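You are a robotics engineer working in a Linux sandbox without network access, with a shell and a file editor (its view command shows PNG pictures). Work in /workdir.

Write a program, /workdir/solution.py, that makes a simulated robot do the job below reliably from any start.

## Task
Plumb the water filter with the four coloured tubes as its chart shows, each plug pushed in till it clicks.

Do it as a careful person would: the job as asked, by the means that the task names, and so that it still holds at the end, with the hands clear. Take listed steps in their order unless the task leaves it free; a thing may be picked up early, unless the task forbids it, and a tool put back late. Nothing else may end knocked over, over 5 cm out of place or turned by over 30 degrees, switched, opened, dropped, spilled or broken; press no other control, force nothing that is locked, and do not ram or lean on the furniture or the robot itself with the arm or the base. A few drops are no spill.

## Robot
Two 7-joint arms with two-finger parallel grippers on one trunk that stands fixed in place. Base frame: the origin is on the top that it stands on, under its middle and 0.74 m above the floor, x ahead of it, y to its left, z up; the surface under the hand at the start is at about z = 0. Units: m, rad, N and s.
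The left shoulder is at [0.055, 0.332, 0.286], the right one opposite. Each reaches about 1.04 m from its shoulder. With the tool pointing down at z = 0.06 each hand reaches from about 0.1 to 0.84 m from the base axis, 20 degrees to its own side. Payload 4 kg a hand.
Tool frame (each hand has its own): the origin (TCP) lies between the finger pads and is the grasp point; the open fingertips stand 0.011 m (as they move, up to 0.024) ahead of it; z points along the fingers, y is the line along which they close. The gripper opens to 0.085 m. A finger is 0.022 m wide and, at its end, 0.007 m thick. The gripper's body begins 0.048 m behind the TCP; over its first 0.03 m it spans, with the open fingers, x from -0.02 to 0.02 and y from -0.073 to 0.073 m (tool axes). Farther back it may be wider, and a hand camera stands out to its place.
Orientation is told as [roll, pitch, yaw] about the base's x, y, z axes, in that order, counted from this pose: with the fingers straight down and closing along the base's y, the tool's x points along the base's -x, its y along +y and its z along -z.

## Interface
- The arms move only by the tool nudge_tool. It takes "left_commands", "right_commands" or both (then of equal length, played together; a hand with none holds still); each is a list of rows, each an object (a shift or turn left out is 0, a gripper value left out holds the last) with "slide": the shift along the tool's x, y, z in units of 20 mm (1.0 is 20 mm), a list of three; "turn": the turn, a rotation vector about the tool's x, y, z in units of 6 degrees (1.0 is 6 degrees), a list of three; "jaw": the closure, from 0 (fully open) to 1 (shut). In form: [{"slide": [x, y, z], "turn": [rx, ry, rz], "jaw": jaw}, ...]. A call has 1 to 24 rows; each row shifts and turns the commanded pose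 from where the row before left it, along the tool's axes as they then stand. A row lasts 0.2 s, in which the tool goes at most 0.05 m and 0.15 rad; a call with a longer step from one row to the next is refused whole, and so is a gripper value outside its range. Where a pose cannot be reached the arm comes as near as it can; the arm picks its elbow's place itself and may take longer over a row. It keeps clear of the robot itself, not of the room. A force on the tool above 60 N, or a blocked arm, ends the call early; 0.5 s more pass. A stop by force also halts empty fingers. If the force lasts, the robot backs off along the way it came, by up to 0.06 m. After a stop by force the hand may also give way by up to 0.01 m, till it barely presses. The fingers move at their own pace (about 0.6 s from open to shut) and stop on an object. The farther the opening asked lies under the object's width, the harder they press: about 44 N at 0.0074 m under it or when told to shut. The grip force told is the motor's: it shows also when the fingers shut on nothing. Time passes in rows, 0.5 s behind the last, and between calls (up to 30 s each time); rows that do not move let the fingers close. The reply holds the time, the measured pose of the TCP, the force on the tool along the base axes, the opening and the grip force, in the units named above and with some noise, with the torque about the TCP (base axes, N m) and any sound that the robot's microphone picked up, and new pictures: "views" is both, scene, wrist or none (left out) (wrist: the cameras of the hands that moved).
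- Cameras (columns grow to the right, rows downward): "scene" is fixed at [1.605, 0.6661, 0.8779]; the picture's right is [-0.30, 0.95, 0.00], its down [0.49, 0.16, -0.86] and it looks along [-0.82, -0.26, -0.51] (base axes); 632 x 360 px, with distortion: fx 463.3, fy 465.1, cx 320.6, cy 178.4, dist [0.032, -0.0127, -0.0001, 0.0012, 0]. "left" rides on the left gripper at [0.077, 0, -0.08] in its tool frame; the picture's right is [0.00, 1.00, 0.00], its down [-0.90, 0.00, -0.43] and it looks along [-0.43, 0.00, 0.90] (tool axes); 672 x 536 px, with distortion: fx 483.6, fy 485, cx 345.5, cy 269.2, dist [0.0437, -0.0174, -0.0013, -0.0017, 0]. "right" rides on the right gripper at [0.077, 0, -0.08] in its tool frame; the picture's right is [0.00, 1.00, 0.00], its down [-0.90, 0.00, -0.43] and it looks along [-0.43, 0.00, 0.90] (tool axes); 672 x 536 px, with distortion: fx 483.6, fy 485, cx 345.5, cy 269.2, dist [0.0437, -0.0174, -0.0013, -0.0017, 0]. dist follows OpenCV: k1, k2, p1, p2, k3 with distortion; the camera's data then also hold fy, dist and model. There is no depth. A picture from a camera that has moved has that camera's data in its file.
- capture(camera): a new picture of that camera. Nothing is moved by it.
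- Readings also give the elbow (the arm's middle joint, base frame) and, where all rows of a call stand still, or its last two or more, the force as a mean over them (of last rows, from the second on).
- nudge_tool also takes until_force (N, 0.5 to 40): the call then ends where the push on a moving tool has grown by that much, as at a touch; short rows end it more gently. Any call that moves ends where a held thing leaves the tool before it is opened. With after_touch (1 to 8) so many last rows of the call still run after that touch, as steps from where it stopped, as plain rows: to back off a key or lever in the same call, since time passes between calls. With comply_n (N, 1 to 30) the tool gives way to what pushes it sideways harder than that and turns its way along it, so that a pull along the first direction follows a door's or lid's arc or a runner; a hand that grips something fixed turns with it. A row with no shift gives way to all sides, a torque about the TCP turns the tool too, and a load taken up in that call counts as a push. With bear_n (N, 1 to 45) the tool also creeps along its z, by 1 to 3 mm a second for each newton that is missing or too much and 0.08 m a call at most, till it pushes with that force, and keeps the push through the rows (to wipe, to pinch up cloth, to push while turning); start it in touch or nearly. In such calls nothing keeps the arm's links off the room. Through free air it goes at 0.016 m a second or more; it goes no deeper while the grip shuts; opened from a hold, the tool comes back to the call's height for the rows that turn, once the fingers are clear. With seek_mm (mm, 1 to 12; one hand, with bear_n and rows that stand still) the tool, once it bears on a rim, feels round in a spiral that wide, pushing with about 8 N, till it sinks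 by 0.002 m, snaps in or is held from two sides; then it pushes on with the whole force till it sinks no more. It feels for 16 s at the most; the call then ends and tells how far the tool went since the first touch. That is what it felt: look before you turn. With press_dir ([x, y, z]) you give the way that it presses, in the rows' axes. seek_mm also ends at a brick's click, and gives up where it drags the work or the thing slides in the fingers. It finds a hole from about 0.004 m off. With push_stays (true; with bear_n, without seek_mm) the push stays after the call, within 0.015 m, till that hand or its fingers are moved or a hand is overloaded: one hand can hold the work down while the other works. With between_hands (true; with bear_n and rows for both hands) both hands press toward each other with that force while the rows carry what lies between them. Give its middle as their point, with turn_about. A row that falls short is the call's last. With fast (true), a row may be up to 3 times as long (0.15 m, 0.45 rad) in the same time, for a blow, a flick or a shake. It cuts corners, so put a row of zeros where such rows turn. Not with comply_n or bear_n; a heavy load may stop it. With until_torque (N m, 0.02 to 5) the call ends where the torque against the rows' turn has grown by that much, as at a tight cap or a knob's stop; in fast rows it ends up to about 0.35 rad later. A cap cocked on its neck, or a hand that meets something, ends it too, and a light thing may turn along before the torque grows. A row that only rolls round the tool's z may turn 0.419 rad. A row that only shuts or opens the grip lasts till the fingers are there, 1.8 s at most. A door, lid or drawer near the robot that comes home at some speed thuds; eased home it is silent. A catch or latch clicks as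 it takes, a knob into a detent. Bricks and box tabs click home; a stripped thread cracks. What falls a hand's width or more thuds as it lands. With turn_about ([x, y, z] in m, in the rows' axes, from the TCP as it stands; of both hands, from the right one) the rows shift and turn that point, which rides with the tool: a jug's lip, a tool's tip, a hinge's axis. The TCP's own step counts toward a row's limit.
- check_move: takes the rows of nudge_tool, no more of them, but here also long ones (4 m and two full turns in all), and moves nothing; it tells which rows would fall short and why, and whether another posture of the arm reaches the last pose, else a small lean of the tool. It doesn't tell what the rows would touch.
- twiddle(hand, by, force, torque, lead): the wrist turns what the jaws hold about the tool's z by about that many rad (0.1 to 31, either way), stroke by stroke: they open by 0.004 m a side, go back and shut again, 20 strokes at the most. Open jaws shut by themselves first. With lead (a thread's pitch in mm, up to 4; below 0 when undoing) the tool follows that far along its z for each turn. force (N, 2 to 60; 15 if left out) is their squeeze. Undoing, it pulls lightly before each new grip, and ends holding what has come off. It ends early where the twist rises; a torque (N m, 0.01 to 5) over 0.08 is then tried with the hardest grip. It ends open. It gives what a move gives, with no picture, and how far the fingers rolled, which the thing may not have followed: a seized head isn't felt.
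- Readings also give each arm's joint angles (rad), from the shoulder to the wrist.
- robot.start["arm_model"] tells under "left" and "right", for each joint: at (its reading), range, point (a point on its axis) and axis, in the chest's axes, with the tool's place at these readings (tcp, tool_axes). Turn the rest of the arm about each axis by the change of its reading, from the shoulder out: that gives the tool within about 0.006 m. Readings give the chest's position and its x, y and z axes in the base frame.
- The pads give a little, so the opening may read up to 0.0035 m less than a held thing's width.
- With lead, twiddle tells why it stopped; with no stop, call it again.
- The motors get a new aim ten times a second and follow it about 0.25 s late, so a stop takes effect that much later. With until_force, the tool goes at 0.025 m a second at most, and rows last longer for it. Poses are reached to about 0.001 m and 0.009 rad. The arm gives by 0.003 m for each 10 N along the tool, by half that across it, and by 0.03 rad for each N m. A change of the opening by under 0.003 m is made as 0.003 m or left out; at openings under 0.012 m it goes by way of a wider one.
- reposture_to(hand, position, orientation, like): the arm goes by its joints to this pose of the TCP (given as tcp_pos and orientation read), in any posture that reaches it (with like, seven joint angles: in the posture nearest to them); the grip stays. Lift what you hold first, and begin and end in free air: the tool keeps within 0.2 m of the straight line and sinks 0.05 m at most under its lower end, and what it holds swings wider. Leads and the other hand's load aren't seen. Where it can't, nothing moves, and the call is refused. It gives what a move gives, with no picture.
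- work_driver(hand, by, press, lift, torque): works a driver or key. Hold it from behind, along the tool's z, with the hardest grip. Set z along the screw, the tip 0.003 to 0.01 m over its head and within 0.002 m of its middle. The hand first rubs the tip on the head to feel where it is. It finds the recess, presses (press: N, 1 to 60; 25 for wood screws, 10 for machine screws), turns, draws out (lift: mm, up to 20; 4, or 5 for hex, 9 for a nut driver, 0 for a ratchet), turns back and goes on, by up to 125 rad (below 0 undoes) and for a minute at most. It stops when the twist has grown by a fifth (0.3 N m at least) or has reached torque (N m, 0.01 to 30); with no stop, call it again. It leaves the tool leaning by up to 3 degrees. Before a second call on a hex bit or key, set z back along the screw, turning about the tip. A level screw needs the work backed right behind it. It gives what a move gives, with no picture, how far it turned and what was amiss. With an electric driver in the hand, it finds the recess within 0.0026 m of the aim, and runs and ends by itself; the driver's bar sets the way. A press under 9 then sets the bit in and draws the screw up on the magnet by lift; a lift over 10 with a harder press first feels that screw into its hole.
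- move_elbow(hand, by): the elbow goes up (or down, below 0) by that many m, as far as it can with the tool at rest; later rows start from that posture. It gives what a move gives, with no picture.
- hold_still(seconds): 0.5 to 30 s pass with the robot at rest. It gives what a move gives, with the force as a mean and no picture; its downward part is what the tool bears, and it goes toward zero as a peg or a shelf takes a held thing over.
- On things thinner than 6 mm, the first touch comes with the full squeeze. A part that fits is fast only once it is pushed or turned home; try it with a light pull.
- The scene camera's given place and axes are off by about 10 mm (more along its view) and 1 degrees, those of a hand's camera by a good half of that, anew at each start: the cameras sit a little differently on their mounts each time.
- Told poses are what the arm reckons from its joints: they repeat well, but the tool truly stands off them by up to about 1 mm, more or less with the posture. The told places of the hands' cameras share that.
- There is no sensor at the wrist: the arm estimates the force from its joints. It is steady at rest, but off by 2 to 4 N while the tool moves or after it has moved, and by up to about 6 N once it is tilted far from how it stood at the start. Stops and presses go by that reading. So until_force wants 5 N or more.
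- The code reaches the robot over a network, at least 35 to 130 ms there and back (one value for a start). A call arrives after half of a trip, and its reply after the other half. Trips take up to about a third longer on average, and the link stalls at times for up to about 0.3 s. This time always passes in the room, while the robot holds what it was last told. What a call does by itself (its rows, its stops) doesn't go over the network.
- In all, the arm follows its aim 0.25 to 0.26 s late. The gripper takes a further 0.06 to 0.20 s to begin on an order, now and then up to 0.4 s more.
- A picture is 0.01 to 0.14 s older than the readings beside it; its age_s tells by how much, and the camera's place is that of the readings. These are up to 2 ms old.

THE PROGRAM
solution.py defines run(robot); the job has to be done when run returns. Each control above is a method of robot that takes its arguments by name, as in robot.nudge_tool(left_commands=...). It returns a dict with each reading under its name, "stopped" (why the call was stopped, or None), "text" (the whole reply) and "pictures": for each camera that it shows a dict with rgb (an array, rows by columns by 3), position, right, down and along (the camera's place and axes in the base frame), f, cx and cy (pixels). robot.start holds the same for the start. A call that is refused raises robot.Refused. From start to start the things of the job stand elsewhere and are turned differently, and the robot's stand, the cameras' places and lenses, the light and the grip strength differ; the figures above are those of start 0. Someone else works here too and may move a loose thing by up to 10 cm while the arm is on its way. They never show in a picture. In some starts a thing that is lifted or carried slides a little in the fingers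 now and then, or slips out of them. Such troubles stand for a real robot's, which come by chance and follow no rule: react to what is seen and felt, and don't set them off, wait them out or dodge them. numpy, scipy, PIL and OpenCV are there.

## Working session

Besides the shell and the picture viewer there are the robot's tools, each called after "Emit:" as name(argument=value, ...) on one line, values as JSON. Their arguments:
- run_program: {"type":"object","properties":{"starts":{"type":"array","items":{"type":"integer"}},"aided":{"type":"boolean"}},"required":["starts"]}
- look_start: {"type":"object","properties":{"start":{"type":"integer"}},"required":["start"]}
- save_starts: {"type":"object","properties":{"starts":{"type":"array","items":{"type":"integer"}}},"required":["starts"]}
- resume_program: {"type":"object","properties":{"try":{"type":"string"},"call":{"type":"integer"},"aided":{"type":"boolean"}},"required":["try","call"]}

Start 0 reads:
clock: 0.0
left_tcp_pos: [0.2699, 0.3726, 0.5111]
left_orientation: [0.0, 0.0, 0.002]
left_contact_force: [0.0, 0.0, 0.0]
left_torque: [0.0, 0.0, 0.0]
left_width: 0.0851
left_gripper_force: 0.0
left_joint angles: [-1.126, -0.227, -0.597, 1.342, -0.138, 1.986, -2.658]
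left_elbow: [0.012, 0.244, 0.695]
right_tcp_pos: [0.3704, 0.067, 0.4598]
right_orientation: [0.002, 0.0, 0.0]
right_contact_force: [0.0, 0.0, 0.0]
right_torque: [0.0, 0.0, 0.0]
right_width: 0.0851
right_gripper_force: 0.1
right_joint angles: [0.908, 0.531, 0.01, 0.646, -0.005, 1.963, 2.239]
right_elbow: [0.195, -0.165, 0.6491]
chest position: [-0.0, 0.0001, 0.2859]
chest axes: [[1.0, 0.0, 0.0], [0.0, 1.0, 0.0], [0.0, 0.0, 1.0]]
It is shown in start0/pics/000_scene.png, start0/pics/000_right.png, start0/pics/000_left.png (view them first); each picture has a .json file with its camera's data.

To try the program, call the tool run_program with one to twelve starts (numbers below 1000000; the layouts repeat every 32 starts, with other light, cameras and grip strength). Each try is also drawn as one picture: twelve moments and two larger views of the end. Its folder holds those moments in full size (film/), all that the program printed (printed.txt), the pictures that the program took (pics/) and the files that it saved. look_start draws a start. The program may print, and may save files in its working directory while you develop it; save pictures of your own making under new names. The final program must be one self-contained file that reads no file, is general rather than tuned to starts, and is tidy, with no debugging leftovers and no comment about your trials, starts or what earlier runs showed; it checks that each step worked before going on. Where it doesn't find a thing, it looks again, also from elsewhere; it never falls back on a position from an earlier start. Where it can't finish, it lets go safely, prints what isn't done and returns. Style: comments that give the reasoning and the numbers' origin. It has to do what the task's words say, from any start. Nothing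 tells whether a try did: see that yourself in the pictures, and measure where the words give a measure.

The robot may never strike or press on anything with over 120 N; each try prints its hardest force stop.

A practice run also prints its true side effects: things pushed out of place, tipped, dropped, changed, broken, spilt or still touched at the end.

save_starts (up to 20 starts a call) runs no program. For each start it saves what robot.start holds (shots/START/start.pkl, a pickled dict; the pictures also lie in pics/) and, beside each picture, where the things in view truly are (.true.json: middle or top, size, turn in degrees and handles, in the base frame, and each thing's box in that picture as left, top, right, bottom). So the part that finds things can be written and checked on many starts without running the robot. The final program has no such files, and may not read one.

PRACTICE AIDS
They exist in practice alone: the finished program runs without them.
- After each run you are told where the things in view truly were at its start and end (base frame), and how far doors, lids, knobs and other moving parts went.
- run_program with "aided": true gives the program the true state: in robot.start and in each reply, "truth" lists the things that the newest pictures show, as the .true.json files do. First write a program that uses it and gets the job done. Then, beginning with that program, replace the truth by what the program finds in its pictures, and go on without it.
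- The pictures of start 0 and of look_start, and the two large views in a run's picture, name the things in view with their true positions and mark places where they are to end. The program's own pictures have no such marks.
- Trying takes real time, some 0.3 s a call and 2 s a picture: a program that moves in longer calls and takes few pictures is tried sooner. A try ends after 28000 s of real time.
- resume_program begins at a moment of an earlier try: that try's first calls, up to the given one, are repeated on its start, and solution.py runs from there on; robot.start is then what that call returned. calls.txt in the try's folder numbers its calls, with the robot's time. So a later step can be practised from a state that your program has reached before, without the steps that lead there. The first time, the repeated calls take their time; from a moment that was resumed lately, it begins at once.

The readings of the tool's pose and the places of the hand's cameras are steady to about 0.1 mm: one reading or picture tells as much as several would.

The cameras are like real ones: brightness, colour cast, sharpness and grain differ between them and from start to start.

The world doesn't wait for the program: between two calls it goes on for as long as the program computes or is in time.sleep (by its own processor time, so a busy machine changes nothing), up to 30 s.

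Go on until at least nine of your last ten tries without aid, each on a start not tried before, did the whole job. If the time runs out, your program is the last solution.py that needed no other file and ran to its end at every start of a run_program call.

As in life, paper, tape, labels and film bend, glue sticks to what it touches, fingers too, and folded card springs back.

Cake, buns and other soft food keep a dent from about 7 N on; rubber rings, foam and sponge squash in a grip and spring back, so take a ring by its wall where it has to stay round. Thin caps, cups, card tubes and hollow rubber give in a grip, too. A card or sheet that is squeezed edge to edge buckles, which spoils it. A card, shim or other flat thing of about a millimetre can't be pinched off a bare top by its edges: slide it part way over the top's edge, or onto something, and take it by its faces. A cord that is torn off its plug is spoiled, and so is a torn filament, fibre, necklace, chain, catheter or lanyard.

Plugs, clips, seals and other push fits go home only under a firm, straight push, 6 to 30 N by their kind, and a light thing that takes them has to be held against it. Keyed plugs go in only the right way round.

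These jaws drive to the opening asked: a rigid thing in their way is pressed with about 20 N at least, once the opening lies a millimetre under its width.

```bash
cd /workdir; ls -laR . | head -50; cat start0/pics/*.json
```

```text
.:
total 16
drwxr-xr-x  4 agent agent 4096 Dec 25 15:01 .
drwxr-xr-x 22 root  root  4096 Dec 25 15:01 ..
drwxr-xr-x  2 agent agent 4096 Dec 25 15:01 pics
drwxr-xr-x  3 agent agent 4096 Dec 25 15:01 start0

./pics:
total 8
drwxr-xr-x 2 agent agent 4096 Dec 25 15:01 .
drwxr-xr-x 4 agent agent 4096 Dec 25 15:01 ..

./start0:
total 12
drwxr-xr-x 3 agent agent 4096 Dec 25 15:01 .
drwxr-xr-x 4 agent agent 4096 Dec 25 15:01 ..
drwxr-xr-x 2 agent agent 4096 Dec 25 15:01 pics

./start0/pics:
total 1276
drwxr-xr-x 2 agent agent   4096 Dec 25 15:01 .
drwxr-xr-x 3 agent agent   4096 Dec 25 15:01 ..
-rw-r--r-- 1 agent agent    273 Jan  1  1970 000_left.json
-rw-r--r-- 1 agent agent 494015 Jan  1  1970 000_left.png
-rw-r--r-- 1 agent agent    275 Jan  1  1970 000_right.json
-rw-r--r-- 1 agent agent 461671 Jan  1  1970 000_right.png
-rw-r--r-- 1 agent agent    275 Jan  1  1970 000_scene.json
-rw-r--r-- 1 agent agent 325884 Jan  1  1970 000_scene.png
{"position": [0.193, 0.3727, 0.5913], "right": [-0.0015, 1.0, 0.0005], "down": [0.9025, 0.001, 0.4308], "along": [0.4308, 0.0011, -0.9025], "f": 483.6, "cx": 345.5, "cy": 269.2, "fy": 485.0, "dist": [0.0437, -0.0174, -0.0013, -0.0017, 0], "model": "radial", "age_s": 0.079}{"position": [0.2937, 0.0657, 0.5396], "right": [0.0002, 1.0, 0.0014], "down": [0.9022, -0.0009, 0.4313], "along": [0.4313, 0.0012, -0.9022], "f": 483.6, "cx": 345.5, "cy": 269.2, "fy": 485.0, "dist": [0.0437, -0.0174, -0.0013, -0.0017, 0], "model": "radial", "age_s": 0.088}{"position": [1.605, 0.6661, 0.8779], "right": [-0.3046, 0.9525, 0.0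], "down": [0.4899, 0.1567, -0.8576], "along": [-0.8168, -0.2612, -0.5144], "f": 463.3, "cx": 320.6, "cy": 178.4, "fy": 465.1, "dist": [0.032, -0.0127, -0.0001, 0.0012, 0], "model": "radial", "age_s": 0.086}
```

View /workdir/start0/pics/000_scene.png

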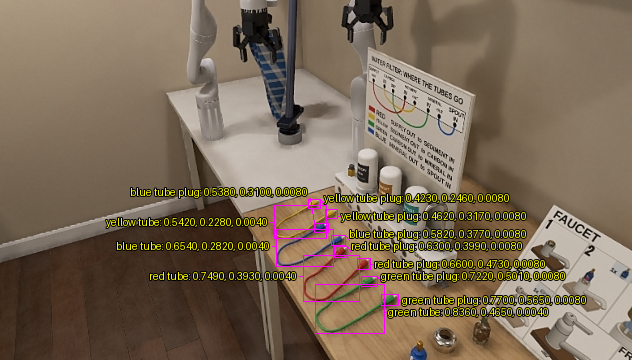

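View /workdir/start0/pics/000_right.png

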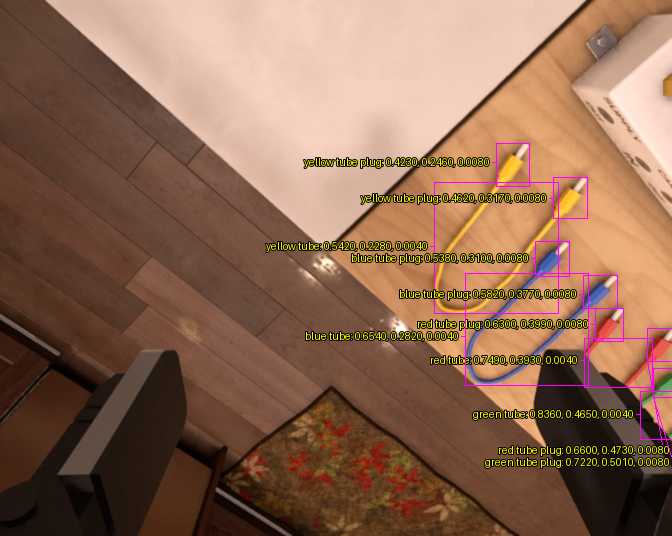

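View /workdir/start0/pics/000_left.png

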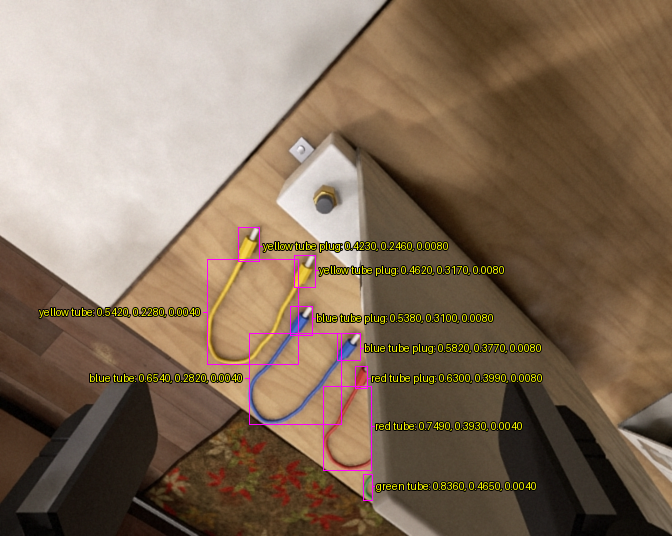

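Emit:
save_starts(starts=[0,1,2,3,4,5,6,7,8,9,10,11,12,13,14,15,16,17,18,19])

```text
shots/0: start.pkl, pics/000_scene.true.json, pics/000_right.true.json, pics/000_left.true.json
shots/1: start.pkl, pics/000_scene.true.json, pics/000_right.true.json, pics/000_left.true.json
shots/2: start.pkl, pics/000_scene.true.json, pics/000_right.true.json, pics/000_left.true.json
shots/3: start.pkl, pics/000_scene.true.json, pics/000_right.true.json, pics/000_left.true.json
shots/4: start.pkl, pics/000_scene.true.json, pics/000_right.true.json, pics/000_left.true.json
shots/5: start.pkl, pics/000_scene.true.json, pics/000_right.true.json, pics/000_left.true.json
shots/6: start.pkl, pics/000_scene.true.json, pics/000_right.true.json, pics/000_left.true.json
shots/7: start.pkl, pics/000_scene.true.json, pics/000_right.true.json, pics/000_left.true.json
shots/8: start.pkl, pics/000_scene.true.json, pics/000_right.true.json, pics/000_left.true.json
shots/9: start.pkl, pics/000_scene.true.json, pics/000_right.true.json, pics/000_left.true.json
shots/10: start.pkl, pics/000_scene.true.json, pics/000_right.true.json, pics/000_left.true.json
shots/11: start.pkl, pics/000_scene.true.json, pics/000_right.true.json, pics/000_left.true.json
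shots/12: start.pkl, pics/000_scene.true.json, pics/000_right.true.json, pics/000_left.true.json
shots/13: start.pkl, pics/000_scene.true.json, pics/000_right.true.json, pics/000_left.true.json
shots/14: start.pkl, pics/000_scene.true.json, pics/000_right.true.json, pics/000_left.true.json
shots/15: start.pkl, pics/000_scene.true.json, pics/000_right.true.json, pics/000_left.true.json
shots/16: start.pkl, pics/000_scene.true.json, pics/000_right.true.json, pics/000_left.true.json
shots/17: start.pkl, pics/000_scene.true.json, pics/000_right.true.json, pics/000_left.true.json
shots/18: start.pkl, pics/000_scene.true.json, pics/000_right.true.json, pics/000_left.true.json
shots/19: start.pkl, pics/000_scene.true.json, pics/000_right.true.json, pics/000_left.true.json
```

Emit:
save_starts(starts=[20,21,22,23,24,25,26,27,28,29,30,31])

```text
shots/20: start.pkl, pics/000_scene.true.json, pics/000_right.true.json, pics/000_left.true.json
shots/21: start.pkl, pics/000_scene.true.json, pics/000_right.true.json, pics/000_left.true.json
shots/22: start.pkl, pics/000_scene.true.json, pics/000_right.true.json, pics/000_left.true.json
shots/23: start.pkl, pics/000_scene.true.json, pics/000_right.true.json, pics/000_left.true.json
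shots/24: start.pkl, pics/000_scene.true.json, pics/000_right.true.json, pics/000_left.true.json
shots/25: start.pkl, pics/000_scene.true.json, pics/000_right.true.json, pics/000_left.true.json
shots/26: start.pkl, pics/000_scene.true.json, pics/000_right.true.json, pics/000_left.true.json
shots/27: start.pkl, pics/000_scene.true.json, pics/000_right.true.json, pics/000_left.true.json
shots/28: start.pkl, pics/000_scene.true.json, pics/000_right.true.json, pics/000_left.true.json
shots/29: start.pkl, pics/000_scene.true.json, pics/000_right.true.json, pics/000_left.true.json
shots/30: start.pkl, pics/000_scene.true.json, pics/000_right.true.json, pics/000_left.true.json
shots/31: start.pkl, pics/000_scene.true.json, pics/000_right.true.json, pics/000_left.true.json
```

```bash
cd /workdir; ls shots/0 shots/0/pics; cat shots/0/pics/000_scene.true.json; echo; python3 -c "
import pickle
d=pickle.load(open('shots/0/start.pkl','rb'))
for k,v in d.items():
    if k=='pictures':
        for c,p in v.items(): print(c,{a:(b if a!='rgb' else b.shape) for a,b in p.items()})
    else: print(k,v)
"; nproc; free -g; python3 -c "import cv2,scipy,numpy,sys;print(cv2.__version__,scipy.__version__,numpy.__version__,sys.version)"; pip list 2>/dev/null
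```

```text
shots/0:
pics
start.pkl

shots/0/pics:
000_left.json
000_left.png
000_left.true.json
000_right.json
000_right.png
000_right.true.json
000_scene.json
000_scene.png
000_scene.true.json
{"time_s": 0.0, "things": [{"name": "red tube", "centre": [0.749, 0.393, 0.004], "corners": [[0.798, 0.345, 0.003], [0.817, 0.4, 0.003], [0.681, 0.464, 0.008], [0.651, 0.39, 0.008]], "top_z": 0.008, "box": [303, 255, 359, 301]}, {"name": "red tube plug", "centre": [0.63, 0.399, 0.008], "size": [0.016, 0.016, 0.049], "yaw": 68.0, "tilt": 90, "foot_top_z": [0.0, 0.016], "box": [334, 246, 347, 257]}, {"name": "red tube plug", "centre": [0.66, 0.473, 0.008], "size": [0.016, 0.016, 0.049], "yaw": 68.0, "tilt": 90, "foot_top_z": [0.0, 0.016], "box": [357, 258, 370, 269]}, {"name": "yellow tube", "centre": [0.542, 0.228, 0.004], "corners": [[0.592, 0.176, 0.003], [0.611, 0.22, 0.003], [0.481, 0.306, 0.008], [0.443, 0.236, 0.008]], "top_z": 0.008, "box": [274, 205, 326, 238]}, {"name": "yellow tube plug", "centre": [0.423, 0.246, 0.008], "size": [0.016, 0.016, 0.049], "yaw": 61.0, "tilt": 90, "foot_top_z": [0.0, 0.016], "box": [308, 199, 320, 208]}, {"name": "yellow tube plug", "centre": [0.462, 0.317, 0.008], "size": [0.016, 0.016, 0.049], "yaw": 61.0, "tilt": 90, "foot_top_z": [0.0, 0.016], "box": [325, 209, 337, 218]}, {"name": "green tube", "centre": [0.836, 0.465, 0.004], "corners": [[0.871, 0.402, 0.003], [0.906, 0.447, 0.003], [0.788, 0.551, 0.008], [0.739, 0.488, 0.008]], "top_z": 0.008, "box": [315, 284, 384, 333]}, {"name": "green tube plug", "centre": [0.722, 0.501, 0.008], "size": [0.016, 0.016, 0.049], "yaw": 53.0, "tilt": 90, "foot_top_z": [0.0, 0.016], "box": [361, 276, 377, 286]}, {"name": "green tube plug", "centre": [0.77, 0.565, 0.008], "size": [0.016, 0.016, 0.049],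 "yaw": 53.0, "tilt": 90, "foot_top_z": [0.0, 0.016], "box": [381, 294, 398, 305]}, {"name": "blue tube", "centre": [0.654, 0.282, 0.004], "corners": [[0.693, 0.226, 0.003], [0.726, 0.261, 0.003], [0.601, 0.364, 0.008], [0.557, 0.297, 0.008]], "top_z": 0.008, "box": [276, 229, 333, 266]}, {"name": "blue tube plug", "centre": [0.538, 0.31, 0.008], "size": [0.016, 0.016, 0.049], "yaw": 57.0, "tilt": 90, "foot_top_z": [0.0, 0.016], "box": [314, 223, 328, 232]}, {"name": "blue tube plug", "centre": [0.582, 0.377, 0.008], "size": [0.016, 0.016, 0.049], "yaw": 57.0, "tilt": 90, "foot_top_z": [0.0, 0.016], "box": [331, 235, 345, 245]}]}
stopped None
text clock: 0.0
left_tcp_pos: [0.2699, 0.3726, 0.5111]
left_orientation: [0.0, 0.0, 0.002]
left_contact_force: [0.0, 0.0, 0.0]
left_torque: [0.0, 0.0, 0.0]
left_width: 0.0851
left_gripper_force: 0.0
left_joint angles: [-1.126, -0.227, -0.597, 1.342, -0.138, 1.986, -2.658]
left_elbow: [0.012, 0.244, 0.695]
right_tcp_pos: [0.3704, 0.067, 0.4598]
right_orientation: [0.002, 0.0, 0.0]
right_contact_force: [0.0, 0.0, 0.0]
right_torque: [0.0, 0.0, 0.0]
right_width: 0.0851
right_gripper_force: 0.1
right_joint angles: [0.908, 0.531, 0.01, 0.646, -0.005, 1.963, 2.239]
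right_elbow: [0.195, -0.165, 0.6491]
chest position: [-0.0, 0.0001, 0.2859]
chest axes: [[1.0, 0.0, 0.0], [0.0, 1.0, 0.0], [0.0, 0.0, 1.0]]
clock 0.0
left_tcp_pos [0.2699, 0.3726, 0.5111]
left_orientation [0.0, 0.0, 0.002]
left_contact_force [0.0, 0.0, 0.0]
left_torque [0.0, 0.0, 0.0]
left_width 0.0851
left_gripper_force 0.0
left_joint angles [-1.126, -0.227, -0.597, 1.342, -0.138, 1.986, -2.658]
left_elbow [0.012, 0.244, 0.695]
right_tcp_pos [0.3704, 0.067, 0.4598]
right_orientation [0.002, 0.0, 0.0]
right_contact_force [0.0, 0.0, 0.0]
right_torque [0.0, 0.0, 0.0]
right_width 0.0851
right_gripper_force 0.1
right_joint angles [0.908, 0.531, 0.01, 0.646, -0.005, 1.963, 2.239]
right_elbow [0.195, -0.165, 0.6491]
chest position [-0.0, 0.0001, 0.2859]
chest axes [[1.0, 0.0, 0.0], [0.0, 1.0, 0.0], [0.0, 0.0, 1.0]]
scene {'position': array([1.605 , 0.6661, 0.8779]), 'right': array([-0.3046,  0.9525,  0.    ]), 'down': array([ 0.4899,  0.1567, -0.8576]), 'along': array([-0.8168, -0.2612, -0.5144]), 'f': 463.3, 'cx': 320.6, 'cy': 178.4, 'fy': 465.1, 'dist': array([ 0.032 , -0.0127, -0.0001,  0.0012,  0.    ]), 'model': 'radial', 'age_s': 0.086, 'rgb': (360, 632, 3)}
right {'position': array([0.2937, 0.0657, 0.5396]), 'right': array([2.0e-04, 1.0e+00, 1.4e-03]), 'down': array([ 9.022e-01, -9.000e-04,  4.313e-01]), 'along': array([ 0.4313,  0.0012, -0.9022]), 'f': 483.6, 'cx': 345.5, 'cy': 269.2, 'fy': 485.0, 'dist': array([ 0.0437, -0.0174, -0.0013, -0.0017,  0.    ]), 'model': 'radial', 'age_s': 0.088, 'rgb': (536, 672, 3)}
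left {'position': array([0.193 , 0.3727, 0.5913]), 'right': array([-1.5e-03,  1.0e+00,  5.0e-04]), 'down': array([0.9025, 0.001 , 0.4308]), 'along': array([ 0.4308,  0.0011, -0.9025]), 'f': 483.6, 'cx': 345.5, 'cy': 269.2, 'fy': 485.0, 'dist': array([ 0.0437, -0.0174, -0.0013, -0.0017,  0.    ]), 'model': 'radial', 'age_s': 0.079, 'rgb': (536, 672, 3)}
arm_model {'left': {'at': [-1.12626, -0.22689, -0.59725, 1.34129, -0.13858, 1.98549, -2.65796], 'range': [[-3.05433, 3.05433], [-2.19911, 2.19911], [-3.05433, 3.05433], [0.03491, 2.53073], [-3.05433, 3.05433], [-2.04204, 2.04204], [-3.05433, 3.05433]], 'point': [[0.06, 0.33, -0.1283], [0.0551, 0.3323, 0.0], [0.029, 0.2923, 0.205], [0.0119, 0.2442, 0.4092], [0.184, 0.3277, 0.4924], [0.2698, 0.3727, 0.535], [0.2699, 0.3726, 0.3676]], 'axis': [[0.0, 0.0, -1.0], [-0.9028, 0.43, 0.0], [-0.0967, -0.2031, 0.9744], [-0.511, 0.8503, 0.1265], [0.8098, 0.4267, 0.4028], [-0.4662, 0.8847, 0.0001], [-0.0002, 0.0, -1.0]], 'slides': [False, False, False, False, False, False, False], 'tcp': [0.2699, 0.3726, 0.2255], 'tool_axes': [[-1.0, -0.0014, 0.0002], [-0.0014, 1.0, 0.0], [-0.0002, 0.0, -1.0]]}, 'right': {'at': [0.90809, 0.53093, 0.00995, 0.64542, -0.00593, 1.96419, 2.23943], 'range': [[-3.05433, 3.05433], [-2.19911, 2.19911], [-3.05433, 3.05433], [0.03491, 2.53073], [-3.05433, 3.05433], [-2.04204, 2.04204], [-3.05433, 3.05433]], 'point': [[0.06, -0.33, -0.1283], [0.0642, -0.3333, 0.0], [0.1348, -0.2533, 0.1814], [0.1954, -0.1653, 0.3628], [0.3098, -0.0104, 0.4429], [0.3703, 0.0664, 0.4836], [0.3702, 0.0667, 0.3161]], 'axis': [[0.0, 0.0, 1.0], [-0.7883, 0.6153, 0.0], [-0.3116, -0.3992, -0.8623], [-0.783, 0.622, -0.005], [-0.5728, -0.7241, -0.3842], [-0.7844, 0.6203, 0.0004], [-0.0003, -0.001, 1.0]], 'slides': [False, False, False, False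, False, False, False], 'tcp': [0.3703, 0.0668, 0.1741], 'tool_axes': [[-1.0, 0.0005, -0.0003], [0.0005, 1.0, 0.001], [0.0003, 0.001, -1.0]]}}
2
               total        used        free      shared  buff/cache   available
Mem:               3           0           3           0           0           3
Swap:              0           0           0
4.12.0 1.16.1 2.3.5 3.13.15 (main, Aug  5 2026, 12:25:43) [GCC 15.3.0]
```

```bash
cd /workdir; mkdir -p v; python3 -c "
from PIL import Image, ImageDraw
for k in range(4):
    W=Image.new('RGB',(632*2,360*4))
    for i in range(8):
        s=k*8+i
        im=Image.open(f'shots/{s}/pics/000_scene.png').convert('RGB')
        ImageDraw.Draw(im).text((5,5),str(s),fill=(255,255,0))
        W.paste(im,((i%2)*632,(i//2)*360))
    W.save(f'v/sc{k}.png')
"
```

```text
(no output)
```

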